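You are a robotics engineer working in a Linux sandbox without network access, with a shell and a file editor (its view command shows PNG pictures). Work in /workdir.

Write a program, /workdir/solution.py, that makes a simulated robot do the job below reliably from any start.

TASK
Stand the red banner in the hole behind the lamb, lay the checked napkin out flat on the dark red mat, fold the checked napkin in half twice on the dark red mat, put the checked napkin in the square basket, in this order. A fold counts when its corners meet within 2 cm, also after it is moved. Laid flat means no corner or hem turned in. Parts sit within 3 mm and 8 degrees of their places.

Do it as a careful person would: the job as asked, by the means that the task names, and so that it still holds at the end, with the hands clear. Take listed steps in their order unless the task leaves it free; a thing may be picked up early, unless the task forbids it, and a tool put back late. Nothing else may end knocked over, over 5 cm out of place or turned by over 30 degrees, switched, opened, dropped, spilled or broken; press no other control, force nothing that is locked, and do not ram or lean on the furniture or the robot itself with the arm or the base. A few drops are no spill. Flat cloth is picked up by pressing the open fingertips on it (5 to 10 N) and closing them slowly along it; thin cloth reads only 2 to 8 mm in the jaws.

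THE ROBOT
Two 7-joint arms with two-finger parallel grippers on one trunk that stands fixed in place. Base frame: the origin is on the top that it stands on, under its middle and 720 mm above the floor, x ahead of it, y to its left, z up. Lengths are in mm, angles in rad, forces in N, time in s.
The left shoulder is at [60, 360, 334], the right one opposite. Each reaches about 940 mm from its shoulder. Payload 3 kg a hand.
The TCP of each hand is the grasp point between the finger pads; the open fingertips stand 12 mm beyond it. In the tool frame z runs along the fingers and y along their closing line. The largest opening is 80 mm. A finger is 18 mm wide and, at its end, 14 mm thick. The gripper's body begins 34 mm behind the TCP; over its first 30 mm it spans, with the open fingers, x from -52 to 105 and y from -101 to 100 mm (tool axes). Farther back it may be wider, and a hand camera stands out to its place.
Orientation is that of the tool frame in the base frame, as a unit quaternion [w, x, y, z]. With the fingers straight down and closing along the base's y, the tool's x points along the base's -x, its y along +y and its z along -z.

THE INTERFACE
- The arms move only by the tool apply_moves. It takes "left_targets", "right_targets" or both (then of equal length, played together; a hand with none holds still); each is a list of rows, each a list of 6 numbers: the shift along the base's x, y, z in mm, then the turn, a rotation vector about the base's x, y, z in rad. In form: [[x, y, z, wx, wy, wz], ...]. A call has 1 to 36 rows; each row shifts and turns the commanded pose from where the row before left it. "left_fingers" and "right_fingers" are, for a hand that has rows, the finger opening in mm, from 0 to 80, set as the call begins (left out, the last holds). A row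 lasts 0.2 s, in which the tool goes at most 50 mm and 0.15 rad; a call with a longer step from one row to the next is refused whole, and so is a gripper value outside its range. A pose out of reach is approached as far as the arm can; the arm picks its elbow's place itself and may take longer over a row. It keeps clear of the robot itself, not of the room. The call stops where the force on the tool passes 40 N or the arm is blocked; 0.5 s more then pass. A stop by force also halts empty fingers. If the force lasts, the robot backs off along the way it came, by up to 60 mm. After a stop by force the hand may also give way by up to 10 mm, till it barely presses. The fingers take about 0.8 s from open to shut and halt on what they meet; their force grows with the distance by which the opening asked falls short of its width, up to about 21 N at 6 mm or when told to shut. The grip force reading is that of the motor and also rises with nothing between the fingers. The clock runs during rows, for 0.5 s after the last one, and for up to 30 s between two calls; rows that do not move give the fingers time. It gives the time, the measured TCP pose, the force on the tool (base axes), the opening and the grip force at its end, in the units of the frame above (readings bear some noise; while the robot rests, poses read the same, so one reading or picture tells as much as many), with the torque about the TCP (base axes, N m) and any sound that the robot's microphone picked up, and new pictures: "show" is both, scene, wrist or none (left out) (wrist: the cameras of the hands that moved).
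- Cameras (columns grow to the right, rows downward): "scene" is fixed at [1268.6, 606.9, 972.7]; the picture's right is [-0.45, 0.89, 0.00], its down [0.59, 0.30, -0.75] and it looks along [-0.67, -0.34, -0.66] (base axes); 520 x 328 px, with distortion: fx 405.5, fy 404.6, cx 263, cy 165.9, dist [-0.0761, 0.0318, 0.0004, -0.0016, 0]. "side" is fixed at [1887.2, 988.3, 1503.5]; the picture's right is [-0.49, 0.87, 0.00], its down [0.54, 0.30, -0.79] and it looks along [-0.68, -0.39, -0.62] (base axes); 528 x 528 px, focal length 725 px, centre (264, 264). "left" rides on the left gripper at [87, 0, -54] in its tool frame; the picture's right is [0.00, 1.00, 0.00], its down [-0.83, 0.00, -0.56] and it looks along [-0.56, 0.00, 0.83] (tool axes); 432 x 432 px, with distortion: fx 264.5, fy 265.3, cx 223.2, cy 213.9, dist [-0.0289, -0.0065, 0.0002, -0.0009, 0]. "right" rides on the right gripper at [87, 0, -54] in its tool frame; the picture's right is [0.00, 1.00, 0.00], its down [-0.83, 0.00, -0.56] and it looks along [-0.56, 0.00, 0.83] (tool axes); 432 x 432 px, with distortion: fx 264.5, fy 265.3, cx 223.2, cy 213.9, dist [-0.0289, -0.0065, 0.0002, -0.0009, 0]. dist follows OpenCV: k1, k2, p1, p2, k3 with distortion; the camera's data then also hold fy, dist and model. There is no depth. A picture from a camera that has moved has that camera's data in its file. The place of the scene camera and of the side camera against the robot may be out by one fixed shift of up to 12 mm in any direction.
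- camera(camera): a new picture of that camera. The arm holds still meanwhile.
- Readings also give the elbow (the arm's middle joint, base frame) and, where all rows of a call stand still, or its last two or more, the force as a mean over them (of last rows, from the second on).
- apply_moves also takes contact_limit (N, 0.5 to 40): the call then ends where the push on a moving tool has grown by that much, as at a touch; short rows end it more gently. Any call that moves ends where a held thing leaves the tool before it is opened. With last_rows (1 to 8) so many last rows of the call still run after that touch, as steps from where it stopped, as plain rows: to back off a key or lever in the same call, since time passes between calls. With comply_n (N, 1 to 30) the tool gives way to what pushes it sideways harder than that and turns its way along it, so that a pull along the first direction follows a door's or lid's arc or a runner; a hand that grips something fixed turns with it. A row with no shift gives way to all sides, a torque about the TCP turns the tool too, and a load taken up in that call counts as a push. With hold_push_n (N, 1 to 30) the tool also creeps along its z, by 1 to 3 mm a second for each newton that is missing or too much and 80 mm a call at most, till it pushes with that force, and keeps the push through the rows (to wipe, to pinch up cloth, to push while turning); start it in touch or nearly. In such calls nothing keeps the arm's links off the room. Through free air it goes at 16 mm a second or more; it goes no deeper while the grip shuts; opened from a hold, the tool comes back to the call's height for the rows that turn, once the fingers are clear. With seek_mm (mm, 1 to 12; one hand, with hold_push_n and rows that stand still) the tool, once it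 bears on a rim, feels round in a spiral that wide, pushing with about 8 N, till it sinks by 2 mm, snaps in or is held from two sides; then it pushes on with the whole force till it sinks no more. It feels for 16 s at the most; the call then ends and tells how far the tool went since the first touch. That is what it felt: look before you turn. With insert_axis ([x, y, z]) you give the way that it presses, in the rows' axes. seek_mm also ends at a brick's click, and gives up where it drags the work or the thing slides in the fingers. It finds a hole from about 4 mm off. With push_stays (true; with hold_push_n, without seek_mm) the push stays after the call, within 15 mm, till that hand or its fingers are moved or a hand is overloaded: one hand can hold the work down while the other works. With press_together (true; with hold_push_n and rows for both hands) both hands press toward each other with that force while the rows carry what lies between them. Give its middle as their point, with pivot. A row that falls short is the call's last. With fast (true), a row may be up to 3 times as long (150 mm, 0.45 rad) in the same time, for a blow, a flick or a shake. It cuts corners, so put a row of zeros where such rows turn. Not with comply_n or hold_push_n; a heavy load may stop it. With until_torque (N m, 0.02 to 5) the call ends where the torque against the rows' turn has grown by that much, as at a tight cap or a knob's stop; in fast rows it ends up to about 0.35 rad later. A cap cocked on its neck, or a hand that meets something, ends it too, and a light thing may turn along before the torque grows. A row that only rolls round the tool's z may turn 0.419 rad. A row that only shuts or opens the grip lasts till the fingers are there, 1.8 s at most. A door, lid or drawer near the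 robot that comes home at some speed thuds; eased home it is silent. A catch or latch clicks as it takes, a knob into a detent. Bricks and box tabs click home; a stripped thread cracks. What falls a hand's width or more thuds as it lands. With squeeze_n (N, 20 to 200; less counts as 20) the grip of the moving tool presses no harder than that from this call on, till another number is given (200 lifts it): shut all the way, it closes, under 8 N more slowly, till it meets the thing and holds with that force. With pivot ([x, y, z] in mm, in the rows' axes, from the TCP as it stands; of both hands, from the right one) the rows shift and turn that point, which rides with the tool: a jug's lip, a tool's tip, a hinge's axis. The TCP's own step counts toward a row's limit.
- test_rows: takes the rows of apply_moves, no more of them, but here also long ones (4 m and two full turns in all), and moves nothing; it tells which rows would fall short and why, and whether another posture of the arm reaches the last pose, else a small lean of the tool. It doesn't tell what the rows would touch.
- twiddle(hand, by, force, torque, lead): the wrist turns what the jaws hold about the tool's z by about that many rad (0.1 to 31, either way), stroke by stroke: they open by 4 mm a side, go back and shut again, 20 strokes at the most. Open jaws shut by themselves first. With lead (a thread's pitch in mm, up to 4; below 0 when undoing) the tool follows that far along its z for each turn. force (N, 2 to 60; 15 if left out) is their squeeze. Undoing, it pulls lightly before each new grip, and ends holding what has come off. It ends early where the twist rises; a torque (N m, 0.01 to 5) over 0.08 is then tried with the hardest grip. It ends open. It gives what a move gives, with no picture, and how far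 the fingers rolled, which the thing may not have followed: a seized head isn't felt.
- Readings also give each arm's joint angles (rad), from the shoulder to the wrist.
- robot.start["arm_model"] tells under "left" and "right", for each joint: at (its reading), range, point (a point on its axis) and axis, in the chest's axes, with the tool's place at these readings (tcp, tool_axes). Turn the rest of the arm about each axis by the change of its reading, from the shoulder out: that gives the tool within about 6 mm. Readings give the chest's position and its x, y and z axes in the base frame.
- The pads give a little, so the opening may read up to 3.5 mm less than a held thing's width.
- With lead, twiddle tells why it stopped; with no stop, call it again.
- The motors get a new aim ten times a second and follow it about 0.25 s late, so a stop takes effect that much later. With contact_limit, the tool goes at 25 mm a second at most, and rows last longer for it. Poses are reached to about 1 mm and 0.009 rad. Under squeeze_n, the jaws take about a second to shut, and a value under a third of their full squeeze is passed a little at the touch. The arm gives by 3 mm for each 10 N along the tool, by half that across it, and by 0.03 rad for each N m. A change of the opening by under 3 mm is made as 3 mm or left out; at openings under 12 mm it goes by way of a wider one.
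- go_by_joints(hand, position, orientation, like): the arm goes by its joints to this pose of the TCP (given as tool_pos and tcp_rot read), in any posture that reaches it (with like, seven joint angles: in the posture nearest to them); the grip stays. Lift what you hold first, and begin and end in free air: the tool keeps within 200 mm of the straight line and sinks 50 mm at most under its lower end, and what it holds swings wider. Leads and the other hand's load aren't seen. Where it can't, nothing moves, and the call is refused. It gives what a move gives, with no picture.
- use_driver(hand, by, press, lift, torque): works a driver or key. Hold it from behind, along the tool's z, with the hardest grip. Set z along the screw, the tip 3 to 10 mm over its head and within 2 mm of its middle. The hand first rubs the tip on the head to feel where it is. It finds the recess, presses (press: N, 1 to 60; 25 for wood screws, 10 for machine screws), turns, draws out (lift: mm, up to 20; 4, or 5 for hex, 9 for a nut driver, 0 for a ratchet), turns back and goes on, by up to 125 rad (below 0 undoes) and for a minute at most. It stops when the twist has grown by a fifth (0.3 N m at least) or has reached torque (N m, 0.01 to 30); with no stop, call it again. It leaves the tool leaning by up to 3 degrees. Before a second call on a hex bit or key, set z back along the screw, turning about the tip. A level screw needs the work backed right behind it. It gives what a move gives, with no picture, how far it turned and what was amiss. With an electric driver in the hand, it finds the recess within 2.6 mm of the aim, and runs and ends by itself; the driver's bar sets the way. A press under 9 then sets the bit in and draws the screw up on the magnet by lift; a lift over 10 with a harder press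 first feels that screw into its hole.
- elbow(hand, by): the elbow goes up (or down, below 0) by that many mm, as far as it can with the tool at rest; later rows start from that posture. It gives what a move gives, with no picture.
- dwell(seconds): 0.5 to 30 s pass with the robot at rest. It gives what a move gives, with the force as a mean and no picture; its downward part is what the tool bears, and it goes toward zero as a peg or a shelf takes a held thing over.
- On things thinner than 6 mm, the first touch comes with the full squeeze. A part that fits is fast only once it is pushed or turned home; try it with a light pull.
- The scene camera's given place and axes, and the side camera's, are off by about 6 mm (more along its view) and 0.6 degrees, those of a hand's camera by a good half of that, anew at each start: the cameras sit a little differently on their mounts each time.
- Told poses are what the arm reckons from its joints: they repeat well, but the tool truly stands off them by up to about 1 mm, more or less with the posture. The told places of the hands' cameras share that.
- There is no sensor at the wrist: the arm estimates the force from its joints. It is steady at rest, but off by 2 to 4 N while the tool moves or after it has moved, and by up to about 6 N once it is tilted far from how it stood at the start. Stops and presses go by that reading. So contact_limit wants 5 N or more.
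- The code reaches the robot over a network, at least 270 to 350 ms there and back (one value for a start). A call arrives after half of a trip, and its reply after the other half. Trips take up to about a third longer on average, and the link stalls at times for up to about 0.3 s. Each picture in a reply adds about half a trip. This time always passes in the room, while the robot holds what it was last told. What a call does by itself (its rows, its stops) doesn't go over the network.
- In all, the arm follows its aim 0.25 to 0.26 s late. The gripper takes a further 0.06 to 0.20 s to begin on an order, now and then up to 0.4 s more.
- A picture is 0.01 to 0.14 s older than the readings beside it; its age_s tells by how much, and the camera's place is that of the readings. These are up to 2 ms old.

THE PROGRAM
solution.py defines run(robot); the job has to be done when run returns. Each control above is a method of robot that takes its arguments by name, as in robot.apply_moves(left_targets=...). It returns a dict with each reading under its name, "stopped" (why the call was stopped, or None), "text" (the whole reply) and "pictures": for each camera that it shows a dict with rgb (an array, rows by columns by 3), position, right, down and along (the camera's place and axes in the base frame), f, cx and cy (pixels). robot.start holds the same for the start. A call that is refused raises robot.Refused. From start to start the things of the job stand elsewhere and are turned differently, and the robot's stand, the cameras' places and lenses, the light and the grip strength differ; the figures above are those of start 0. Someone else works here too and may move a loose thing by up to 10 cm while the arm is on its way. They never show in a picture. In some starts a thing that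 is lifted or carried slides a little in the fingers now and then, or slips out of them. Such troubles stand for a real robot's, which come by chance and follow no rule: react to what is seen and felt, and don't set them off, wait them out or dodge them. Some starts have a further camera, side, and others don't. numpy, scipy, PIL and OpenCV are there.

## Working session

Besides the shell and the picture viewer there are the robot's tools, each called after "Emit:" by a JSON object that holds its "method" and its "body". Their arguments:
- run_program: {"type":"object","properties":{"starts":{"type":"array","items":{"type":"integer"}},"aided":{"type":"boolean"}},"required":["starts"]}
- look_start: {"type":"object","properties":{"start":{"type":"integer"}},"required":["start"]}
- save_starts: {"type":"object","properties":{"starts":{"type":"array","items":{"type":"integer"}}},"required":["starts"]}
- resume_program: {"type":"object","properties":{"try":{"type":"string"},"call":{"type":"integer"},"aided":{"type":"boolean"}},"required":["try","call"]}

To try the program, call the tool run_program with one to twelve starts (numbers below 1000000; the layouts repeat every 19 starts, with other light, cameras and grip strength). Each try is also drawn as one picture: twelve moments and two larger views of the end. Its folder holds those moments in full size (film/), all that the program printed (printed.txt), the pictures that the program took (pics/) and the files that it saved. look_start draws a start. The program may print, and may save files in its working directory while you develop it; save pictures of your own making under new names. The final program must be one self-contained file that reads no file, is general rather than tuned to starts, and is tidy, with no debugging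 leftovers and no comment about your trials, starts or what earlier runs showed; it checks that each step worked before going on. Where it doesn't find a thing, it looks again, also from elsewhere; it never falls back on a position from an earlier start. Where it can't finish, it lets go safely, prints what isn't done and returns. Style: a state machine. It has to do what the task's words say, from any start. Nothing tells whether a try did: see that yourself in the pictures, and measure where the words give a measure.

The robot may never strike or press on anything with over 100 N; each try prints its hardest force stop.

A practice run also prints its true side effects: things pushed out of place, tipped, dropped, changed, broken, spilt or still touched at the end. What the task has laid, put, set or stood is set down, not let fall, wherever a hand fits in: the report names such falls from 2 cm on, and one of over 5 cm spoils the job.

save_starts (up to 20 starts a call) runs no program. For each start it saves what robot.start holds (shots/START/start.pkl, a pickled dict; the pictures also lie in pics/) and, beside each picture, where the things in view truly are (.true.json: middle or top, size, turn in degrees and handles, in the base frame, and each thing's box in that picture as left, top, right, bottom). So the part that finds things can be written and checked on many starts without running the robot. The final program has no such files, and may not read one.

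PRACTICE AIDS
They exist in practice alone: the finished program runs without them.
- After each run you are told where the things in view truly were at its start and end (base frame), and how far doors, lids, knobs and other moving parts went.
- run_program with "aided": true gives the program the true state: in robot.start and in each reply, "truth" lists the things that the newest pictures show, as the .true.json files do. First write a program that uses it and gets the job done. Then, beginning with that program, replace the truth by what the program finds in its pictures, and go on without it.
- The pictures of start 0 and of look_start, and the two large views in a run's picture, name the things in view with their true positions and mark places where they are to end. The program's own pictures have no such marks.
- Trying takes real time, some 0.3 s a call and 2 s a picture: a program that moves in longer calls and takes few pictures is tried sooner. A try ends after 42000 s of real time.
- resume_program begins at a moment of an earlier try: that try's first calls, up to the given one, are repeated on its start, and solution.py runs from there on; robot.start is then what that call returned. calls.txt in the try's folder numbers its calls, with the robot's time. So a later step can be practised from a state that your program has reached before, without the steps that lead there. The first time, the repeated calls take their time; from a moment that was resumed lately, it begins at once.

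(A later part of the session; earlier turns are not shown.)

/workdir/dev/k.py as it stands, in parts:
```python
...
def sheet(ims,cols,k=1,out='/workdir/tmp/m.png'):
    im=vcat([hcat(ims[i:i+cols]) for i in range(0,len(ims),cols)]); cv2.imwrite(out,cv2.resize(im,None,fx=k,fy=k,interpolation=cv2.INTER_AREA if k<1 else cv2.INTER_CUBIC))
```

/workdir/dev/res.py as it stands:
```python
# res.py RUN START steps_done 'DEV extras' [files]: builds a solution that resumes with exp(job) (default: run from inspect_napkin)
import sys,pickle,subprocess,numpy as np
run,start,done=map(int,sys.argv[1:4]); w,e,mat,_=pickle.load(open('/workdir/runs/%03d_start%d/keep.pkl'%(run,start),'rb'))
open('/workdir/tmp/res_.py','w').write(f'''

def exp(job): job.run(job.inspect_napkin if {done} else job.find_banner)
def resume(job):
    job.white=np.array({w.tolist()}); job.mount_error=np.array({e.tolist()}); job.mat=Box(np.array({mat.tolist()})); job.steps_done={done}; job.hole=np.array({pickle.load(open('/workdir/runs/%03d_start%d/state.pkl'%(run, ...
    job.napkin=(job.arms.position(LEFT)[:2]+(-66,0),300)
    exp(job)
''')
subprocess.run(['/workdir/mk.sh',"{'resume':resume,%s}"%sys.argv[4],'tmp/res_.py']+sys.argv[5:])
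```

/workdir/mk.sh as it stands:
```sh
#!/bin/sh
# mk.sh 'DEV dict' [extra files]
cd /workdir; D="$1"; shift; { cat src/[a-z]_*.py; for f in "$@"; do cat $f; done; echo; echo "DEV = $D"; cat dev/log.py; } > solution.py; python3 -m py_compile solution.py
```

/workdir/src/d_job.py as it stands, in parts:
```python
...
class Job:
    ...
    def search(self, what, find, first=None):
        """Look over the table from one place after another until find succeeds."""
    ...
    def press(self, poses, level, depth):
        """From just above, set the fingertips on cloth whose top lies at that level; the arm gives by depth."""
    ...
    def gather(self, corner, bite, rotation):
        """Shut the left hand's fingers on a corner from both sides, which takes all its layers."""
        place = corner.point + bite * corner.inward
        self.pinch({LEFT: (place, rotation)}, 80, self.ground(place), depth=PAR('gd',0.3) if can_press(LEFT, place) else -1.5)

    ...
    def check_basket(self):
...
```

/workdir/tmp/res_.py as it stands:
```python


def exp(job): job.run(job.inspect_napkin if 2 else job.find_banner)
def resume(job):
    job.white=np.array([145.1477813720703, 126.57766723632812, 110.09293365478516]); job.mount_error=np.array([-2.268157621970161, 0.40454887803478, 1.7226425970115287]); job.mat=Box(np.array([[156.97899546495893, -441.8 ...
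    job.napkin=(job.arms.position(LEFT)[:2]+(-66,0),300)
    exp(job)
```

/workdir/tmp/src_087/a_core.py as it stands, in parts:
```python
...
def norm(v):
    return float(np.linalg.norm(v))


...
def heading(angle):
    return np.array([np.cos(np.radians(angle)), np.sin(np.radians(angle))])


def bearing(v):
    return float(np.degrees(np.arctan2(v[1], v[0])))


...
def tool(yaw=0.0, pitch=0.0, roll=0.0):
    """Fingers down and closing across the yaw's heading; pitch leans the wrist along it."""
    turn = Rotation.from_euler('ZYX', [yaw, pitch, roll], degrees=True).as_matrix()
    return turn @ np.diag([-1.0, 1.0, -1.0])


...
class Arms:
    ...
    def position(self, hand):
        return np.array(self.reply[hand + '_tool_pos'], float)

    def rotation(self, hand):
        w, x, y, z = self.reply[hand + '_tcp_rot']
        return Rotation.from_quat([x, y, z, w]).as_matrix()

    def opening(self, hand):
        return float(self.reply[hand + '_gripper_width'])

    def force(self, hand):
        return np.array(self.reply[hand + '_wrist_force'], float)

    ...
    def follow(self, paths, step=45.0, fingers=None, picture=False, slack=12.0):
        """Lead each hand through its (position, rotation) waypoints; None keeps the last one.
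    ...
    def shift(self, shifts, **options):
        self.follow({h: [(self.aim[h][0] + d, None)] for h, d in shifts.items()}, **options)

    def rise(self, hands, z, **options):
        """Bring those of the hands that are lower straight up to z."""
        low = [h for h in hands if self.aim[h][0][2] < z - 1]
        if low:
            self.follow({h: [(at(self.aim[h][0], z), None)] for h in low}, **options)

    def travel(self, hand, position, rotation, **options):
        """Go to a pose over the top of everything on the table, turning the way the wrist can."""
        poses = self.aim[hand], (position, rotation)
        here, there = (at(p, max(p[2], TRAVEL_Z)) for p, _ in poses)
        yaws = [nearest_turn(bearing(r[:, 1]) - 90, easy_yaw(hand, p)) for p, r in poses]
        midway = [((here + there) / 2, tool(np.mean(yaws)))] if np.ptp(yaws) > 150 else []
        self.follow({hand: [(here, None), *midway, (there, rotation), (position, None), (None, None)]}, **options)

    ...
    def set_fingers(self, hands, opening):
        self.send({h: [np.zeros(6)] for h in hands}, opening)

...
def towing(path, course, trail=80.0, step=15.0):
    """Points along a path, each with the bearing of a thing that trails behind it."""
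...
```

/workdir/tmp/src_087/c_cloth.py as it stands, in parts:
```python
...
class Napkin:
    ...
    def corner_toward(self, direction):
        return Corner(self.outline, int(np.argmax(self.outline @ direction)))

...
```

```bash
cd /workdir/dev; cat x8.py; for i in 3 4 15 16; do echo "--- x$i"; head -c 700 x$i.py; done; echo; ls ../runs | awk -F_ '{a[$1]=a[$1]" "substr($2,6)} END {for (k in a) print k":"a[k]}' | sort | tr '\n' ';'; ls ../runs/088_start170 ../runs/088_start170/pics | head -30
```

```text
def exp(job):
    self=job; arms=job.arms; job.inspect_napkin(); STATE[0]='x'; M=DEV['m']
    self.basket=Box(np.array([[251,303],[471,303],[471,523],[251,523.]])); B=self.basket.centre
    if M in 'AB':
        a=-45 if M=='A' else 45
        N=self.napkin; tip=N.outline[N.corner_toward(heading(a)).index]; out=heading(a); place=tip-(42-26)*out
        self.pinch({LEFT:(place,tool(a-90))},52,level=7,depth=0.5,shift=at(-26*out,0))
        DEV['pics']=['x']; p=arms.aim[LEFT][0][:2]
        arms.rise([LEFT],30,step=4)
        arms.follow({LEFT:[(at(p-20*out,70),None),(at(p-150*out,200),None),(at(p-150*out,260),None)]},step=15)
        arms.follow({LEFT:[((450,100,380),None),(at(B-60*out,380),None),(at(B-60*out,260),None),(None,None),(None,None)]},step=25)
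        for u,z in ((-62,222),(-70,200),(0,105),(55,45),(70,27)): arms.follow({LEFT:[(at(B+u*out,z),None)]},step=10)
        arms.set_fingers([LEFT],30)
        arms.follow({LEFT:[(at(B+85*out,30),None),(at(B+85*out,90),None)]},step=10)
    else:
        side=self.napkin.side(0); place, along = side.middle_grip(12); place=place+DEV['off']*along
        inward = left_of(along)
        self.pinch({LEFT: (place, tool(bearing(along) - 180))}, 48, level=7, depth=0.5, shift=at(24 * inward, 0))
        DEV['pics']=['x']
        arms.rise([LEFT], 26, step=4)
        start = arms.aim[LEFT][0][:2]; o=DEV['off']
        def beside(ahead, aside=0): return self.basket.centre + (ahead, aside - o) @ self.basket.axes
        lane = [start, start + (40, 5), (LANE_X - 20, start[1] + 50), (LANE_X, start[1] + 120),
                (LANE_X, beside(290, 0)[1]), (LANE_X - 20, beside(290, 50)[1]), beside(235,55), beside(200,20)]
        W=[(at(p, 26), tool(course - 90)) for p, course in towing(lane, bearing(-inward))]
        for part in (W[:3],W[3:-10],W[-10:]): arms.follow({LEFT: part}, step=16)
        for ahead,z,roll in ((144, 88, 0), (90, 88, 0), (50, 75, 0), (15, 58, 5), (-15, 45, 10), (-45, 34, 14)):
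            arms.follow({LEFT: [(at(beside(ahead), z), tool(self.basket.yaw + 90, 0, roll))]}, step=10)
        arms.set_fingers([LEFT], 24)
    job.check_basket()
--- x3

def ogrip(nap, index, span, inset):
    a, b = nap.outline[np.array([index - span // 2, index + span // 2]) % len(nap.outline)]
    return (a + b) / 2 + inset * left_of(unit(b - a)), unit(b - a)
def spread(job, facing=0, w=60, lap=12, pics=True):
    arms=job.arms; nap=job.napkin; STATE[0]='x'
    hem=nap.side(facing)
    grips=[ogrip(nap,hem.first.index-lap-w//2+2,w,12), ogrip(nap,hem.second.index+lap+w//2-2,w,12)]
    if (grips[1][0]-grips[0][0])@heading(-45)<0: grips.reverse()
    turn=bearing(grips[1][0]-grips[0][0])
    job.press({h:(p,tool(nearest_turn(bearing(d)+90,turn+o,180))) for h,o,(p,d) in zip(BOTH,(0,180),grips)},MAT_TOP+CLOTH,w,2.5)
    job.pinch(BOTH); arms.rise(BOTH,60,step--- x4

def exp(job):
    arms=job.arms
    for w in (34,40,46,54,64):
        job.inspect_napkin(); STATE[0]='x'
        sides = job.napkin.side(180), job.napkin.side(0)
        grips = [side.grip(side.length / 2, w + 14, 12) for side in sides]
        job.press({h: (p, tool(nearest_turn(bearing(d) - 90, o, 180))) for h, o, (p, d) in zip(BOTH, (0,180), grips)}, MAT_TOP + CLOTH, w, 2.5)
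        job.pinch(BOTH); arms.follow({h:[(None,None)] for h in BOTH},picture=True)
        for o in range(14,w+12,12): arms.follow({h:[(None,None)]*2 for h in BOTH},fingers=o)
        arms.rise(BOTH,200)
--- x15

def exp(job):
    arms=job.arms; STATE[0]='x'; rng=np.random.default_rng(1); h=LEFT
    yaw=bearing(arms.rotation(h)[:,1])-90
    res={}
    for rep in range(DEV['n']):
      for k,V in enumerate([DEV.get('B',{})|V for V in DEV['V']]):
        p=np.array(V.get('p',(540.4,234.0)))+rng.uniform(-2,2,2); R=tool(yaw+V.get('dyaw',0),V.get('pitch',0),V.get('roll',0))
        touch=MAT_TOP+CLOTH+0.3-min(R[2]@(x,0,12) for x in (-9,9)); D=3+V.get('d',2.5); n=int(np.ceil(D/V.get('s',0.8)))
        cyc=[[0,0,-D/n,0,0,0]]*n+[[0]*6]*2+[[0,0,D,0,0,0]]; m=36//len(cyc)
        S=res.setdefault(k,[0,[]])
        try:
            arms.rise([h],touch+4); arms.go(h,at(p,touch+3),R)
            arms.send({h:cyc*--- x16

def rel(yaw):
    C=np.array(TR['checked napkin']['own_corners']); A=np.array([heading(yaw),heading(yaw+90)])
    return 'Q%d'%max(norm(C[i]-C[j]) for i,j in combinations(range(4),2))+''.join('(%d,%d)'%tuple(A@(C[i]-C[1])[:2]) for i in (2,3,0))
def exp(job):
    self=job; arms=job.arms; job.inspect_napkin(); STATE[0]='x'; G=DEV.get
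    self.basket=Box(np.array([[251,303],[471,303],[471,523],[251,523.]])+(0,G('by',0)))
    def say(tag,yaw): print(tag,rel(yaw),'w%.1f'%arms.opening(LEFT),end=' | ')
    w,bite,off=G('w',48),G('bite',32),G('off',20)
    place, along = self.napkin.side(0).middle_grip(bite-w/2); inward = left_of(along); y0=bearing(-inward); say('start',y0)
    self.pinch({LEFT: (p
002: 0;003: 1;004: 1;005: 1 3 6;006: 1 3 6;007: 2;008: 2;009: 2;010: 2;011: 2;012: 2;013: 2;014: 2;015: 2;016: 2;017: 2;018: 2 3;019: 3;020: 2;021: 2;022: 2;023: 2;024: 2;025: 2;026: 2;027: 2;028: 10 2 3;029: 0 1 11 14 16 18 3 4 5 6 7 9;030: 100 101 102 103 104 105 106 107 108 109 110 111;031: 101 102 109 110 112 113;032: 113;033: 113;034: 113;035: 109;036: 113;037: 113;038: 114 115 116 117 118 120;039: 117;040: 114;041: 114;042: 114;043: 114;044: 114;045: 119 121 122 123 124 125;046: 124;047: 124;048: 124;049: 124;050: 124;051: 114;052: 114;053: 123;054: 123;055: 123;056: 114;057: 123;058: 123;059: 123;060: 123;061: 123;062: 114;063: 114;064: 114;065: 114;066: 114;067: 114;068: 114;069: 114;070: 5001 5002 5003 5004 5005 5006 5007 5008;071: 5001;072: 114;073: 114;074: 114;075: 126 127 128 129;076: 129;077: 129;078: 127;079: 127;080: 127;081: 129;082: 130 131 132 133 134 135 136 137 138 139 140 141;083: 142 143 144 145 146 147 148 149 150 151 152 153;084: 136;085: 144;086: 150;087: 154 155 156 157 158 159 160 161 162 163 164 165;088: 166 167 168 169 170 171 172 173 174 175 176 177;../runs/088_start170:
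calls.txt
film
film.png
keep.pkl
log.txt
pics
printed.txt
solution.py
state.pkl

../runs/088_start170/pics:
000_left.json
000_left.png
000_right.json
000_right.png
000_scene.json
000_scene.png
000_side.json
000_side.png
002_left.json
002_left.png
004_left.json
004_left.png
005_left.json
005_left.png
007_left.json
007_left.png
008_left.json
008_left.png
```

```bash
cd /workdir/runs; for r in 082 083 088; do for d in ${r}_start*; do echo -n "$d: "; awk '/== tow_to/{t=1} /nap Q/{if(!t)a=$2" "$6$7$8; else b=b" | "$2" "$6$7$8} END{print a,b}' $d/log.txt; done; done; sed -n '/== tow_to/,$p' 088_start169/log.txt | cut -c1-150
```

```text
082_start130: Q28 (-6,-1,1)(-2,-28,-1)(9,-21,-1) 
082_start131: Q26 (-3,1,-1)(4,-25,-1)(7,-15,-1) 
082_start132: Q15 (1,1,-4)(3,7,-7)(3,13,-7)  | Q16 (5,3,-5)(8,3,-14)(9,11,-7)
082_start133: Q20 (-6,-5,-9)(-3,2,-12)(1,14,-13) 
082_start134: Q18 (-6,3,-14)(4,-12,-14)(10,-1,-14) 
082_start135: Q25 (-1,-2,-1)(3,4,-1)(13,19,-1) 
082_start136: Q6 (-2,-3,0)(1,-4,-1)(4,-4,-2) 
082_start137: Q27 (-6,-3,0)(0,-27,0)(7,-17,0) 
082_start138: Q31 (-1,-1,0)(4,-25,0)(17,-26,0) 
082_start139: Q7 (-2,-1,-1)(3,-3,-2)(4,3,-2) 
082_start140: Q25 (-5,0,-1)(1,-25,-1)(4,-18,-1) 
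082_start141: Q27 (-3,-3,-11)(3,7,-12)(10,21,-12) 
083_start142: Q24 (0,-4,-1)(6,1,-4)(13,16,-4) 
083_start143: Q21 (-9,-1,-8)(-4,-20,-8)(-1,-3,-8)  | Q24 (-19,13,-8)(0,9,-11)(-9,9,-10)
083_start144: Q26 (-1,-2,0)(3,7,-2)(11,22,-2)  | Q40 (3,14,-14)(-2,12,-14)(-27,27,-14)
083_start145: Q31 (2,1,0)(6,-17,0)(15,13,0) 
083_start146:  
083_start147: Q16 (-1,-5,1)(4,-16,1)(6,-2,0)  | Q20 (2,4,-10)(17,0,-12)(8,1,-11)
083_start148: Q20 (-1,-2,-1)(0,-13,-2)(11,4,-2)  | Q20 (3,-5,-10)(15,-9,-10)(4,3,-8)
083_start149: Q22 (-4,0,-1)(5,11,-3)(11,17,-3)  | Q20 (0,2,-4)(-13,-2,-6)(-19,7,-4)
083_start150:  
083_start151: Q36 (-7,4,-10)(22,13,-10)(21,27,-11)  | Q27 (4,-13,-6)(-1,14,-4)(-16,6,-6)
083_start152: Q39 (-9,6,-17)(-6,21,-20)(-6,33,-21)  | Q43 (-5,-2,-17)(-17,2,-18)(-34,21,-16)
083_start153: Q9 (-6,0,0)(-3,1,-3)(1,6,-3)  | Q15 (1,-11,-6)(3,-11,-10)(-6,0,-4)
088_start166:  
088_start167: Q19 (-7,-6,0)(-11,-13,0)(-6,-14,12)  | Q28 (1,-5,7)(0,-6,11)(3,-13,25) | Q24 (-1,-8,0)(-2,-12,2)(-3,-24,4)
088_start168: Q20 (-1,-6,1)(-8,-14,0)(-3,-15,14)  | Q10 (6,4,0)(6,5,2)(6,4,8) | Q8 (6,0,-1)(8,1,0)(8,2,1)
088_start169: Q15 (-3,-6,1)(-8,-13,1)(-3,-11,7)  | Q25 (11,-1,-6)(13,-2,-1)(18,-15,9) | Q28 (6,-12,-5)(13,-16,-4)(15,-24,-3)
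088_start170: Q13 (-5,-12,1)(-10,0,2)(-4,-1,2)  | Q25 (8,-5,0)(-8,-15,12)(-10,-12,16) | Q22 (8,-13,0)(-12,-11,0)(-14,-11,0)
088_start171: Q46 (-8,-10,0)(-15,-36,2)(-14,-44,5) 
088_start172: Q22 (-7,-7,0)(-16,-16,3)(-9,-15,4)  | Q24 (7,-1,-4)(6,-4,4)(8,12,17) | Q14 (9,-9,-6)(9,-10,-1)(7,2,3)
088_start173: Q15 (-3,-3,0)(-7,-12,2)(-5,-14,3)  | Q15 (6,-1,-8)(6,-3,-1)(8,-9,5) | Q22 (6,-20,-4)(8,-18,-2)(8,-21,0)
088_start174: Q32 (-10,-10,0)(-16,-28,2)(-11,-28,3)  | Q18 (6,4,5)(18,3,5)(16,-6,1) | Q22 (6,2,1)(19,2,2)(20,-10,0)
088_start175: Q19 (-10,-16,0)(-15,-12,1)(-10,-10,2) 
088_start176: Q13 (-2,-6,1)(-8,-11,1)(-4,-11,3)  | Q23 (4,1,1)(2,2,9)(5,-5,22) | Q7 (5,-1,0)(3,2,2)(4,0,6)
088_start177:  
== tow_to_basket after call 80
  #81 t238 l [482.0, 326.3, 426.5] F[1, -2, 1] w80.2 
  #82 t242 l [477.7, 3.7, 199.2] F[0, -1, 1] w80.2 
  #83 t244 l [477.1, 4.3, 52.4] F[0, -1, 2] w80.2 
  #84 t245 l [477.0, 4.5, 52.8] F[1, -1, 2] w80.2 
  #85 t248 l [478.2, 3.6, 17.7] F[0, -1, 3] w80.2 
  #86 t252 l [477.4, 3.7, 17.8] F[0, -1, 4] w3.8 
  #87 t253 l [478.0, 3.8, 26.1] F[-1, 1, 1] w3.8 
  #88 t261 l [635.7, 329.1, 26.2] F[-1, -2, 1] w3.4 
  #89 t267 l [540.5, 504.3, 26.5] F[1, 0, 0] w3.4 
  #90 t275 l [312.4, 384.2, 32.5] F[-1, 1, 2] w3.4 
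  #91 t276 l [300.3, 377.5, 21.7] F[1, 1, 2] w3.4 
  #92 t278 l [300.4, 377.5, 21.7] F[0, 1, 1] w43.3 
  #93 t282 l [309.6, 382.9, 67.4] F[-1, 0, 1] w43.3 
  #94 t283 l [309.6, 383.0, 67.2] F[-1, 0, 1] w43.3 
      nap Q25 c1=292,354,34 top40 rel3,2,1 (11,-1,-6) (13,-2,-1) (18,-15,9)
    pre=0.25/25
  #95 t285 l [298.8, 377.5, 67.3] F[0, -1, 2] w0.0 
  #96 t288 l [298.2, 376.4, 67.4] F[0, -1, 1] w0.0 
  #97 t290 l [361.9, 411.0, 141.8] F[1, -2, 2] w0.0 
== check_basket after call 97
  #98 t293 l [404.3, 410.5, 428.5] F[3, 0, 1] w80.2 
      nap Q28 c1=290,353,8 top28 rel3,2,1 (6,-12,-5) (13,-16,-4) (15,-24,-3)
  #99 t296 l [428.3, 411.2, 213.5] F[0, -1, 1] w80.2 
   seen share 0.236 box [161. 153.] sides [(149, 3, 87), (152, 9, 98), (124, 14, 96), (146, 2, 127)] corners [[437.0, 337.0], [437.0, 487.0], [285.0, 
```

```bash
cd /workdir; for s in 167 169 170 173 176; do grep -h "== tow\|== fold" runs/088_start$s/log.txt | tr '\n' ' '; grep -h "nap Q" runs/088_start$s/log.txt | head -1;  done; cat > dev/x25.py <<'E'

def tow_to_basket(self):
    arms = self.arms; STATE[0]='tow_to_basket'; LOG('== tow_to_basket after call',NCALL[0])
    def say(tag,course):
        arms.go(LEFT, picture=True)
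        C=np.array(TR['checked napkin']['own_corners']); A=np.array([at(heading(course+45),0),at(heading(course+135),0),UP])
        TRACE.append(tag+':Q%d'%max(norm(C[i]-C[j]) for i,j in combinations(range(4),2))+''.join('(%d,%d,%d)'%tuple(A@(C[i]-C[0])) for i in (3,2,1)))
    basket = self.basket = self.search('the basket', find_basket)
    corner = self.napkin.corner_toward(heading(self.napkin.box.yaw - 45))
    self.gather(corner, PAR('bite',26), tool(bearing(corner.inward)))
    arms.rise([LEFT], 26, step=4)
    DEV['pics']=['tow_to_basket']
    say('w%.1f'%arms.opening(LEFT),bearing(-corner.inward))
    start, entry = arms.aim[LEFT][0][:2], basket.yaw + PAR('entry',28)
    def before(distance): return basket.centre + distance * heading(entry)
    gate = before(200); R=PAR('R',55); mid=start+R*heading(45)
    lane = [*(mid+R*heading(a) for a in range(-135,16,15)), (LANE_X+20, start[1]+200), (LANE_X, gate[1] - 60), (LANE_X - 20, gate[1]), gate + (30, 8), gate]
    T=list(towing(lane, bearing(-corner.inward), PAR('trail',80)))
    for part in (T[:10],T[10:24],T[24:]):
        arms.follow({LEFT: [(at(p, 26), tool(course - 180)) for p, course in part]}, step=16); say('t',part[-1][1])
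    descent = PAR('desc',((165, 70), (90, 70), (40, 62), (-10, 50), (-50, 36), (-70, 20)))
    for part in (descent[:2],descent[2:4],descent[4:]):
        arms.follow({LEFT: [(at(before(distance), z), tool(entry, PAR('p1',5))) for distance, z in part]}, step=10); say('r',entry+180)
    arms.set_fingers([LEFT], PAR('open',44))
    arms.go(LEFT, at(before(-60), 66), step=15)
    arms.go(LEFT, at(before(0), 140), tool(entry, 20), step=15); say('end',entry+180)
    try: self.check_basket()
    except Setback as e: print(e)
Job.tow_to_basket=tow_to_basket
E
cat dev/sc.py dev/rp.py; python3 dev/res.py 88 176 3 "" dev/x25.py
```

```text
== fold_once after call 49 == fold_again after call 65 == tow_to_basket after call 81       nap Q19 c1=463,14,17 top33 rel3,2,1 (-7,-6,0) (-11,-13,0) (-6,-14,12)
== fold_once after call 49 == fold_again after call 64 == tow_to_basket after call 80       nap Q15 c1=460,16,12 top31 rel3,2,1 (-3,-6,1) (-8,-13,1) (-3,-11,7)
== fold_once after call 50 == fold_again after call 66 == tow_to_basket after call 82       nap Q13 c1=463,20,7 top21 rel3,2,1 (-5,-12,1) (-10,0,2) (-4,-1,2)
== fold_once after call 49 == fold_again after call 64 == tow_to_basket after call 80       nap Q15 c1=459,16,8 top31 rel3,2,1 (-3,-3,0) (-7,-12,2) (-5,-14,3)
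== fold_once after call 49 == fold_again after call 65 == tow_to_basket after call 81       nap Q13 c1=461,20,8 top30 rel3,2,1 (-2,-6,1) (-8,-11,1) (-4,-11,3)
# sc.py RUN n: crops of the scene pictures
from k import *
fs=sorted(glob.glob('/workdir/runs/%03d_*/pics/*_scene.png'%int(sys.argv[1])))[:int(sys.argv[2])]
sheet([cv2.imread(f)[20:230,90:310] for f in fs],4,1.5)
# rp.py RUN...: both wrist pictures round the fingers, for each call that showed both
from k import *
rows=[]
for r in sys.argv[1:]:
  fs=sorted(glob.glob('/workdir/runs/%03d_*/pics/*_right.png'%int(r)))[-6:]
  for cam in ('left','right'):
    ims=[np.clip(cv2.imread(f.replace('right',cam))[205:385,110:336]*1.5,0,255).astype(np.uint8) for f in fs]
    rows.append(hcat([i if cam=='right' else i[:,::-1].copy() for i in ims]))
cv2.imwrite('/workdir/tmp/m.png',vcat(rows))
```

Emit:
{"method": "resume_program", "body": {"try": "088_start176", "call": 81, "aided": true}}

```text
start 176: the program ran to its end; ended at 330 s after 28 calls; force stops 0; side effects: none; picture: runs/089_start176/film.png
truly, at the start (base frame, mm): plaster lamb middle [269.0, 225.0, 40.0], turned 163.0 degrees; easter banner middle [439.0, 226.0, 73.0], turned -88.0 degrees; checked napkin middle [599.0, 322.0, 11.0], its own corners [[504.0, 440.0, 1.0], [507.0, 224.0, 1.0], [690.0, 192.0, 1.0], [683.0, 427.0, 1.0]], 48% lying open; dark red mat top [398.0, -149.0, 4.0], turned -90.0 degrees; square basket top [361.0, 413.0, 5.0], turned -90.0 degrees; square basket middle [361.0, 413.0, 15.0], turned -90.0 degrees; white egg middle [546.0, 742.0, 71.0], turned 0.0 degrees; dye bowl middle [290.0, 750.0, 80.0], turned 0.0 degrees; white egg middle [494.0, 794.0, 71.0], turned 0.0 degrees; banner block middle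 [438.0, 254.0, 12.0], turned -88.0 degrees; boiled egg tray middle [520.0, 820.0, 50.0], turned 90.0 degrees; white egg middle [546.0, 846.0, 71.0], turned 0.0 degrees; dark red mat middle [398.0, -149.0, 2.0], turned -90.0 degrees; white egg middle [494.0, 898.0, 71.0], turned 0.0 degrees
truly, at the end (base frame, mm): plaster lamb middle [269.0, 225.0, 40.0], turned 163.0 degrees; easter banner middle [335.0, 198.0, 71.0], turned -34.0 degrees; checked napkin middle [359.0, 410.0, 16.0], its own corners [[457.0, 457.0, 6.0], [412.0, 478.0, 8.0], [412.0, 487.0, 6.0], [435.0, 472.0, 6.0]], 21% lying open; dark red mat top [398.0, -149.0, 4.0], turned -90.0 degrees; square basket top [361.0, 413.0, 5.0], turned -90.0 degrees; square basket middle [361.0, 413.0, 15.0], turned -90.0 degrees; banner block middle [438.0, 253.0, 12.0], turned -88.0 degrees; small t-shirt middle [369.0, -584.0, 52.0], its own corners (two of the hem, then the upper outer ends) [[479.0, -559.0, 55.0], [476.0, -634.0, 49.0], [397.0, -651.0, 51.0], [400.0, -521.0, 52.0]], the middle of its top edge [480.0, -582.0, 51.0], 29% lying open; folded t-shirt middle [376.0, -582.0, 31.0], turned -89.0 degrees; folded t-shirt middle [387.0, -589.0, 10.0], turned -91.0 degrees; white egg middle [546.0, 742.0, 71.0], turned 0.0 degrees; dye bowl middle [290.0, 750.0, 80.0], turned 0.0 degrees; white egg middle [494.0, 794.0, 71.0], turned 0.0 degrees; boiled egg tray middle [520.0, 820.0, 50.0], turned 90.0 degrees
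the napkin does not lie folded in the basket
Not done: put the napkin in the basket.
[0.27/14] w4.7:Q28(1,-15,0)(0,-27,3)(8,-23,3) t:Q33(-3,-17,0)(-7,-32,1)(1,-30,3) t:Q34(0,-18,-2)(-1,-34,-1)(7,-29,2) t:Q38(-2,-19,0)(-4,-37,1)(4,-32,3) r:Q51(-8,-19,0)(-21,-43,0)(-14,-49,4) r:Q55(-20,-5,-16)(-40,-15,-35)(-32,-16,-37) r:Q55(-7,-25,0)(-16,-53,0)(-5,-52,3) end:Q54(-7,-25,0)(-15,-51,0)(-6,-49,2) [0.21/54] tow_ t=330 real 256
```

```bash
cd /workdir/dev; cat > ls.py <<'E'
# ls.py RUN[:start] n cam [size]: the last n pictures of a camera
from k import *
a=sys.argv[1].split(':'); cam=sys.argv[3]
fs=sorted(glob.glob('/workdir/runs/%03d_start%s/pics/*_%s.png'%(int(a[0]),a[1] if len(a)>1 else '*',cam)))
fs=eval('fs[%s]'%sys.argv[2]); S=int((sys.argv+[0])[4] or 216); ims=[]
for f in fs:
    im=cv2.imread(f)
    if cam=='scene': im=im[90:310,170:390]
    if cam=='side': im=im[220:440,190:410]
    im=cv2.resize(im,(S,S),interpolation=cv2.INTER_AREA if S<im.shape[0] else cv2.INTER_CUBIC); cv2.putText(im,f.split('/')[-1][:3],(3,12),0,0.4,(0,255,255),1); ims.append(im)
sheet(ims,1320//S)
E
python3 ls.py 89 -17::2 left 260
```

```text
(no output)
```

View /workdir/tmp/m.png

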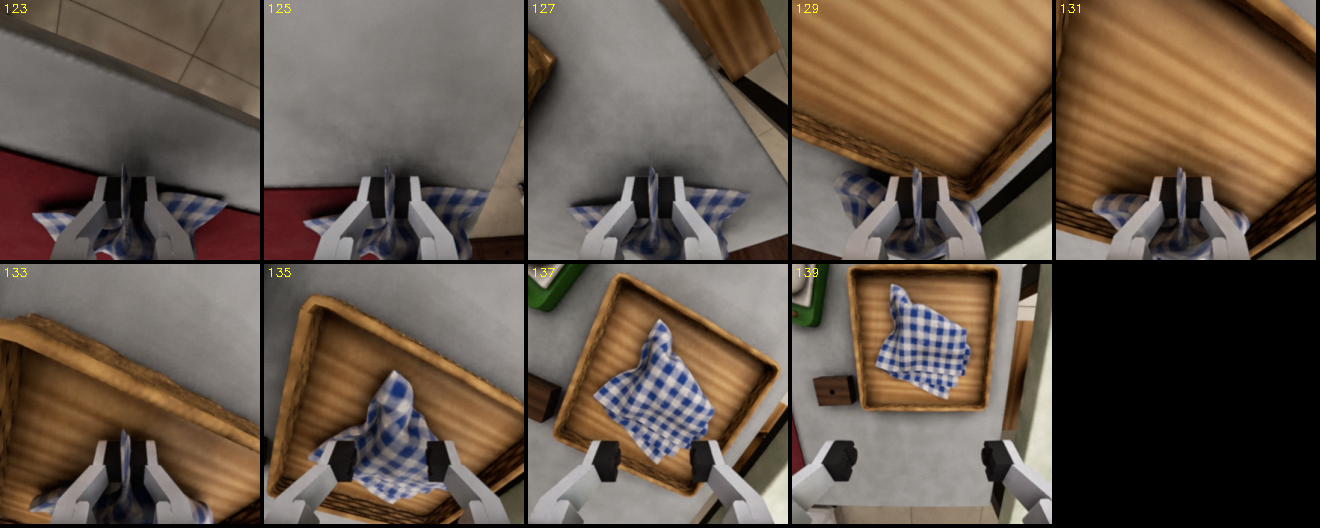

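```bash
cd /workdir; cat > dev/x26.py <<'E'

def tow_to_basket(self):
    arms = self.arms; STATE[0]='tow_to_basket'; LOG('== tow_to_basket after call',NCALL[0])
    ref=[None]
    def say(tag,keep=False):
        arms.go(LEFT, picture=True)
        if not keep: ref[0]=(at(arms.position(LEFT),0),bearing(arms.rotation(LEFT)[:,1])+90)
        o,course=ref[0]
        C=np.array(TR['checked napkin']['own_corners']); A=np.array([at(heading(course),0),at(heading(course+90),0),UP])
        print('%s #%d w%.1f Q%d '%(tag,NCALL[0],arms.opening(LEFT),max(norm(C[i]-C[j]) for i,j in combinations(range(4),2)))+''.join('(%d,%d,%d)'%tuple(A@(C[i]-o)) for i in (0,3,2,1)))
    basket = self.basket = self.search('the basket', find_basket)
    corner = self.napkin.corner_toward(heading(self.napkin.box.yaw + 135))
    place=corner.point+PAR('bite',28)*corner.inward; R=tool(bearing(corner.inward))
    arms.travel(LEFT, at(place, 54), R, fingers=80)
    self.press({LEFT:(place,R)},MAT_TOP,0.3); say('down')
    for w in (50,35,20): arms.follow({LEFT:[(None,None)]*2},fingers=w); say('c')
    arms.set_fingers([LEFT],0); say('shut')
    arms.rise([LEFT], 26, step=4); say('up')
    start, entry = arms.aim[LEFT][0][:2], basket.yaw + PAR('entry',28)
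    def before(distance): return basket.centre + distance * heading(entry)
    gate = before(200)
    lane = [start, start + (-10, 30), start + (10, 60), start + (70, 70), (LANE_X - 40, start[1] + 80),
                (LANE_X, start[1] + 140), (LANE_X, gate[1] - 60), (LANE_X - 20, gate[1]), gate + (30, 8), gate]
    T=list(towing(lane, bearing(-corner.inward), PAR('trail',80)))
    arms.follow({LEFT: [(at(p, 26), tool(course - 180)) for p, course in T]}, step=16); say('gate')
    descent = PAR('desc',((165, 70), (90, 70), (40, 62), (-10, 50), (-50, 36), (-70, 20)))
    arms.follow({LEFT: [(at(before(distance), z), tool(entry, PAR('p1',5))) for distance, z in descent]}, step=10); say('in')
    for w in (14,26,44): arms.follow({LEFT:[(None,None)]*2},fingers=w); say('o')
    arms.go(LEFT, at(before(-60), 66), step=15); say('off',True)
    self.pat(before(-72)); say('pat',True)
    arms.go(LEFT, at(before(0), 140), tool(entry, 20), step=15); say('end',True)
Job.tow_to_basket=tow_to_basket
E
python3 dev/res.py 88 169 3 "" dev/x26.py
```

```text
(no output)
```

Emit:
{"method": "resume_program", "body": {"try": "088_start169", "call": 80, "aided": true}}

```text
start 169: the program ran to its end; ended at 315 s after 35 calls; force stops 0; side effects: none; picture: runs/090_start169/film.png
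truly, at the start (base frame, mm): plaster lamb middle [267.0, 217.0, 40.0], turned -179.0 degrees; easter banner middle [392.0, 206.0, 73.0], turned -73.0 degrees; checked napkin middle [599.0, 322.0, 11.0], its own corners [[504.0, 440.0, 1.0], [507.0, 224.0, 1.0], [690.0, 192.0, 1.0], [683.0, 427.0, 1.0]], 48% lying open; dark red mat top [424.0, -152.0, 4.0], turned -92.0 degrees; square basket top [361.0, 413.0, 5.0], turned -90.0 degrees; square basket middle [361.0, 413.0, 15.0], turned -90.0 degrees; banner block middle [383.0, 232.0, 12.0], turned -73.0 degrees; dye bowl middle [290.0, 750.0, 80.0], turned 0.0 degrees; dark red mat middle [424.0, -152.0, 2.0], turned -92.0 degrees; white egg middle [546.0, 742.0, 71.0], turned 0.0 degrees
truly, at the end (base frame, mm): plaster lamb middle [267.0, 217.0, 40.0], turned -179.0 degrees; easter banner middle [335.0, 204.0, 71.0], turned -30.0 degrees; checked napkin middle [368.0, 419.0, 10.0], its own corners [[285.0, 379.0, 9.0], [293.0, 356.0, 21.0], [295.0, 357.0, 14.0], [292.0, 360.0, 6.0]], 26% lying open; dark red mat top [424.0, -152.0, 4.0], turned -92.0 degrees; square basket top [361.0, 413.0, 5.0], turned -90.0 degrees; square basket middle [361.0, 413.0, 15.0], turned -90.0 degrees; banner block middle [383.0, 232.0, 12.0], turned -73.0 degrees; small t-shirt middle [369.0, -584.0, 52.0], its own corners (two of the hem, then the upper outer ends) [[479.0, -559.0, 55.0], [476.0, -634.0, 49.0], [397.0, -651.0, 51.0], [400.0, -521.0, 52.0]], the middle of its top edge [480.0, -582.0, 51.0], 29% lying open; folded t-shirt middle [376.0, -582.0, 31.0], turned -89.0 degrees; folded t-shirt middle [387.0, -589.0, 10.0], turned -91.0 degrees; white egg middle [546.0, 742.0, 71.0], turned 0.0 degrees; white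 egg middle [494.0, 794.0, 71.0], turned 0.0 degrees; dark red mat middle [424.0, -152.0, 2.0], turned -92.0 degrees; boiled egg tray middle [520.0, 820.0, 50.0], turned 90.0 degrees
down #6 w80.2 Q15 (26,-2,5)(23,3,6)(21,11,6)(19,6,12)
c #8 w49.8 Q22 (23,1,5)(19,3,9)(17,6,9)(16,4,26)
c #10 w35.3 Q17 (17,-4,21)(14,3,18)(12,5,19)(10,4,34)
c #12 w18.6 Q27 (13,1,24)(8,1,21)(8,1,24)(2,2,48)
shut #14 w3.4 Q34 (17,0,21)(9,0,15)(7,0,25)(1,-3,48)
up #16 w3.4 Q34 (17,-1,30)(9,0,24)(8,0,34)(0,-2,57)
gate #19 w3.4 Q35 (16,0,31)(9,0,24)(8,1,34)(0,1,58)
in #22 w3.4 Q35 (16,0,26)(9,0,19)(6,0,30)(0,3,53)
o #24 w14.4 Q30 (16,-4,20)(8,0,20)(8,5,26)(6,5,47)
o #26 w26.2 Q30 (15,-9,17)(13,3,15)(11,8,24)(11,10,40)
o #28 w44.5 Q34 (14,-10,14)(12,5,15)(11,9,21)(11,13,38)
off #30 w44.5 Q34 (15,-9,14)(12,5,15)(11,9,21)(12,14,38)
pat #33 w0.0 Q27 (13,-8,9)(15,11,6)(14,15,14)(16,15,21)
end #35 w0.0 Q27 (13,-8,9)(15,11,6)(14,15,14)(16,15,21)
Not done: put the napkin in the basket.
[0.27/15] tow_ t=315 real 156
```

```bash
cd /workdir/dev; python3 ls.py 90 -14: left 260
```

```text
(no output)
```

View /workdir/tmp/m.png

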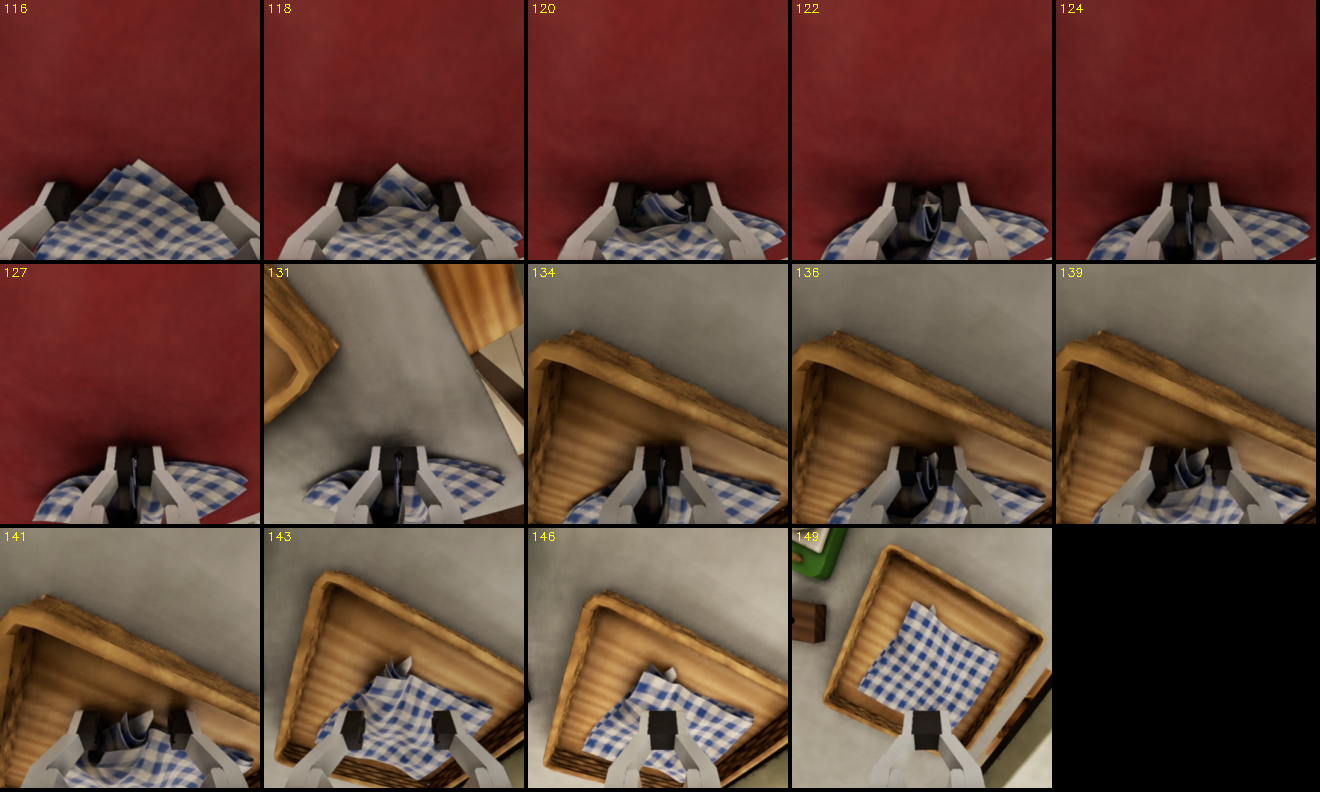

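```bash
cd /workdir; grep -n "pinch\|corner" dev/x18.py dev/x19.py | cut -c1-220; cat > dev/x27.py <<'E'

def jaws(arms, d, opening, size):
    now = arms.opening(LEFT); steps = max(1, int(abs(opening - now) / size))
    for width in np.linspace(now, opening, steps + 1)[1:]:
        with suppress(Slipped):
            arms.follow({LEFT: [(arms.aim[LEFT][0] + d*(opening-now)/2 / steps, None)]}, fingers=width)
def tow_to_basket(self):
    arms = self.arms; STATE[0]='tow_to_basket'; LOG('== tow_to_basket after call',NCALL[0])
    ref=[None]
    def say(tag,keep=True):
        arms.go(LEFT, picture=True)
        if not keep: ref[0]=(at(arms.position(LEFT),0),bearing(arms.rotation(LEFT)[:,1]))
        o,course=ref[0]
        C=np.array(TR['checked napkin']['own_corners']); A=np.array([at(heading(course),0),at(heading(course+90),0),UP])
        print('%s #%d w%.1f F%d Q%d '%(tag,NCALL[0],arms.opening(LEFT),arms.force(LEFT)[2],max(norm(C[i]-C[j]) for i,j in combinations(range(4),2)))+''.join('(%d,%d,%d)'%tuple(A@(C[i]-o)) for i in (0,3,2,1)))
    basket = self.basket = self.search('the basket', find_basket)
    corner = self.napkin.corner_toward(heading(self.napkin.box.yaw + 135))
    bite=PAR('bite',38); w=bite+10; course=bearing(-corner.inward)
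    place=corner.point+(bite-w/2)*corner.inward; R=tool(course-90,0,PAR('roll',0))
    ref[0]=(at(corner.point+bite*corner.inward,0),course)
    arms.travel(LEFT, at(place, 54), R, fingers=w)
    self.press({LEFT:(place,R)},MAT_TOP,PAR('gd',0)); say('down')
    for w in (30,20,12): jaws(arms,at(heading(course),0),w,4.5); say('c')
    arms.follow({LEFT: [(arms.aim[LEFT][0] -4*at(heading(course),0), None)]*4}, fingers=0); say('shut')
    arms.rise([LEFT], 26, step=4); say('up',False)
    start, entry = arms.aim[LEFT][0][:2], basket.yaw + PAR('entry',28)
    def before(distance): return basket.centre + distance * heading(entry)
    gate = before(200)
    lane = [start, start + (-10, 30), start + (10, 60), start + (70, 70), (LANE_X - 40, start[1] + 80),
                (LANE_X, start[1] + 140), (LANE_X, gate[1] - 60), (LANE_X - 20, gate[1]), gate + (30, 8), gate]
    T=list(towing(lane, bearing(-corner.inward), PAR('trail',80)))
    arms.follow({LEFT: [(at(p, 26), tool(course - 90)) for p, course in T]}, step=16); say('gate',False)
    descent = PAR('desc',((165, 70), (90, 70), (40, 62), (-10, 50), (-45, 36), (-62, 22)))
    arms.follow({LEFT: [(at(before(distance), z), tool(entry+90)) for distance, z in descent]}, step=10); say('in',False)
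    for w in (14,30): jaws(arms,at(-heading(entry),0),w,9); say('o')
    arms.go(LEFT, at(before(-76), 66), step=8); say('off')
    arms.go(LEFT, at(before(0), 140), tool(entry, 20), step=15); say('end')
Job.tow_to_basket=tow_to_basket
E
python3 dev/res.py 88 169 3 "" dev/x27.py
```

```text
dev/x18.py:3:    C=np.array(TR['checked napkin']['own_corners']); A=np.array([heading(yaw),heading(yaw+90)])
dev/x18.py:9:    c=self.napkin.corner_toward(heading(self.napkin.box.yaw+G('c',-45))); out=-unit(c.ahead+c.behind); y0=bearing(out); say('start',y0)
dev/x18.py:11:    self.pinch({LEFT:(c.point-G('bite',20)*out,tool(y0+dy))},G('w',70),level=G('level',4),depth=G('depth',1))
dev/x18.py:13:    arms.rise([LEFT], 26, step=4); say('pinch',y0)
dev/x19.py:2:def CC(): return np.array(TR['checked napkin']['own_corners'])
```

Emit:
{"method": "resume_program", "body": {"try": "088_start169", "call": 80, "aided": true}}

```text
start 169: the program ran to its end; ended at 326 s after 46 calls; force stops 0; side effects: none; picture: runs/091_start169/film.png
truly, at the start (base frame, mm): plaster lamb middle [267.0, 217.0, 40.0], turned -179.0 degrees; easter banner middle [392.0, 206.0, 73.0], turned -73.0 degrees; checked napkin middle [599.0, 322.0, 11.0], its own corners [[504.0, 440.0, 1.0], [507.0, 224.0, 1.0], [690.0, 192.0, 1.0], [683.0, 427.0, 1.0]], 48% lying open; dark red mat top [424.0, -152.0, 4.0], turned -92.0 degrees; square basket top [361.0, 413.0, 5.0], turned -90.0 degrees; square basket middle [361.0, 413.0, 15.0], turned -90.0 degrees; banner block middle [383.0, 232.0, 12.0], turned -73.0 degrees; dye bowl middle [290.0, 750.0, 80.0], turned 0.0 degrees; dark red mat middle [424.0, -152.0, 2.0], turned -92.0 degrees; white egg middle [546.0, 742.0,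 71.0], turned 0.0 degrees
truly, at the end (base frame, mm): plaster lamb middle [267.0, 217.0, 40.0], turned -179.0 degrees; easter banner middle [335.0, 204.0, 71.0], turned -30.0 degrees; checked napkin middle [444.0, 381.0, 17.0], its own corners [[499.0, 376.0, 1.0], [298.0, 383.0, 13.0], [306.0, 380.0, 22.0], [494.0, 362.0, 1.0]], 33% lying open; dark red mat top [424.0, -152.0, 4.0], turned -92.0 degrees; square basket top [361.0, 413.0, 5.0], turned -90.0 degrees; square basket middle [361.0, 413.0, 15.0], turned -90.0 degrees; banner block middle [383.0, 232.0, 12.0], turned -73.0 degrees; small t-shirt middle [369.0, -584.0, 52.0], its own corners (two of the hem, then the upper outer ends) [[479.0, -559.0, 55.0], [476.0, -634.0, 49.0], [397.0, -651.0, 51.0], [400.0, -521.0, 52.0]], the middle of its top edge [480.0, -582.0, 51.0], 29% lying open; folded t-shirt middle [376.0, -582.0, 31.0], turned -89.0 degrees; folded t-shirt middle [387.0, -589.0, 10.0], turned -91.0 degrees; dye bowl middle [290.0, 750.0, 80.0], turned 0.0 degrees; white egg middle [546.0, 742.0, 71.0], turned 0.0 degrees; white egg middle [494.0, 794.0, 71.0], turned 0.0 degrees; dark red mat middle [424.0, -152.0, 2.0], turned -92.0 degrees
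down #6 w47.9 F8 Q15 (36,-2,5)(33,3,6)(30,11,8)(28,7,9)
c #10 w30.8 F6 Q15 (36,-2,5)(33,3,6)(28,10,8)(27,7,9)
c #13 w19.4 F7 Q26 (36,-2,5)(32,4,5)(13,5,16)(18,4,8)
c #15 w12.2 F7 Q32 (36,-2,5)(32,4,6)(6,3,16)(10,5,9)
shut #17 w3.8 F8 Q36 (36,-2,5)(32,4,7)(1,4,17)(3,5,9)
up #19 w3.4 F0 Q39 (33,-2,5)(30,4,5)(0,4,23)(1,6,15)
gate #22 w3.4 F0 Q217 (-169,140,1)(-166,142,2)(0,4,23)(1,7,16)
in #24 w3.4 F3 Q190 (-165,95,1)(-155,105,1)(0,3,19)(1,7,12)
o #26 w14.4 F2 Q200 (-165,94,1)(-154,104,1)(8,4,18)(11,1,7)
o #28 w30.4 F3 Q201 (-165,94,1)(-154,104,1)(9,3,16)(12,0,6)
off #30 w30.4 F0 Q201 (-165,94,1)(-154,104,1)(3,0,22)(8,-5,13)
tow_to_basket: the left hand fell short of its aim
inspect_napkin: the left hand fell short of its aim
inspect_napkin: the left hand fell short of its aim
inspect_napkin: the left hand fell short of its aim
Giving up: inspect_napkin does not succeed.
Not done: put the napkin in the basket.
[0.27/15] tow_ [0.33/12,15] [0.33/12,15] [0.33/12,15] t=326 real 175
```

```bash
cd /workdir/dev; python3 ls.py 91 -12: left 216
```

```text
(no output)
```

View /workdir/tmp/m.png

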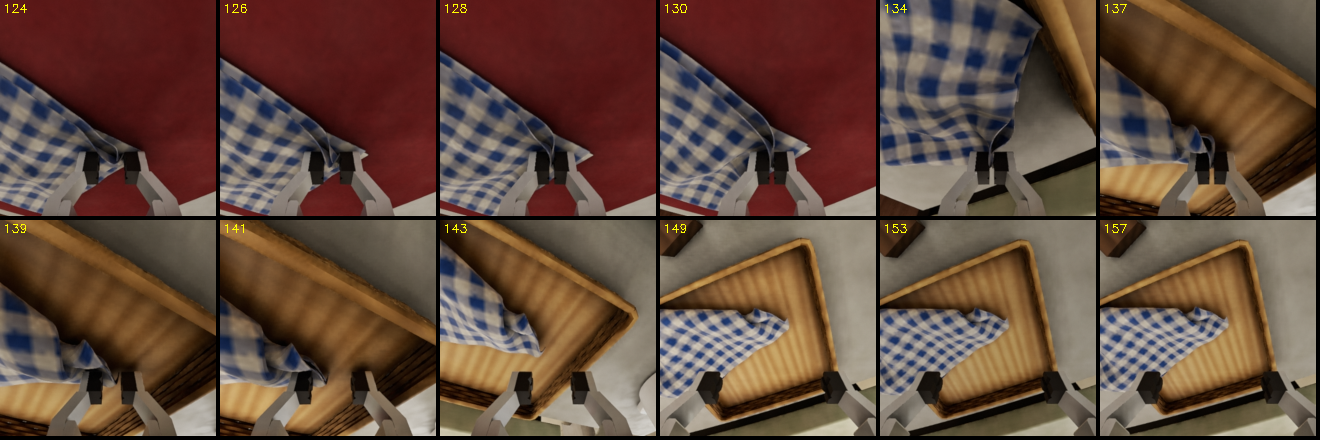

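```bash
cd /workdir; tail -2 runs/090_start169/calls.txt | cut -c1-100; grep -h "#[4-9] " runs/091_start169/log.txt; cat > dev/x28.py <<'E'

def exp(self):
    arms = self.arms; STATE[0]='x'
    course=208; out=heading(course); side=heading(course+90)
    def CC():
        return np.array(TR['checked napkin']['own_corners'])
    def say(tag):
        arms.go(LEFT, picture=True); C=CC(); A=np.array([at(out,0),at(side,0),UP])
        print('%s w%.0f Q%d '%(tag,arms.opening(LEFT),max(norm(C[i]-C[j]) for i,j in combinations(range(4),2)))+''.join('(%d,%d,%d)'%tuple(A@(C[i]-at((300,378),0))) for i in (0,3,2,1)))
    say('start'); R=tool(course-180,5)
    for bite,w,tug in DEV['T']:
        C=CC()[:,:2]; place=out*((C@out).max()-bite)+side*((C@side).max()+(C@side).min())/2
        arms.follow({LEFT:[(at(place,60),R)]*3},fingers=56)
        self.press({LEFT:(place,R)},BASKET_FLOOR,0.5)
        arms.follow({LEFT:[(None,None)]*4},fingers=w); say('  shut')
        if tug: arms.shift({LEFT:at(tug*out,2)},step=3)
        with suppress(Slipped): arms.follow({LEFT:[(None,None)]*3},fingers=44)
        arms.rise([LEFT],66,step=15); say(str((bite,w,tug)))
    arms.go(LEFT, at((361,413), 140), tool(28, 20), step=15); say('end')
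E
python3 dev/res.py 88 169 3 "'T':[(2,8,0),(4,0,0),(8,0,10),(14,0,6)]" dev/x28.py
```

```text
114 313.6 s apply_moves
115 314.6 s apply_moves
  #4 t246 l [468.6, 15.6, 54.3] F[0, -1, 2] w47.9 
  #5 t249 l [469.0, 15.5, 19.1] F[-2, 1, 9] w47.9 
  #6 t250 l [469.0, 15.5, 19.1] F[-2, 1, 9] w47.9 
  #7 t252 l [470.7, 13.7, 19.1] F[-2, 1, 9] w41.4 
  #8 t253 l [472.4, 11.2, 19.1] F[-2, 1, 9] w36.5 
  #9 t255 l [474.3, 9.1, 19.4] F[-2, 2, 7] w30.8 
```

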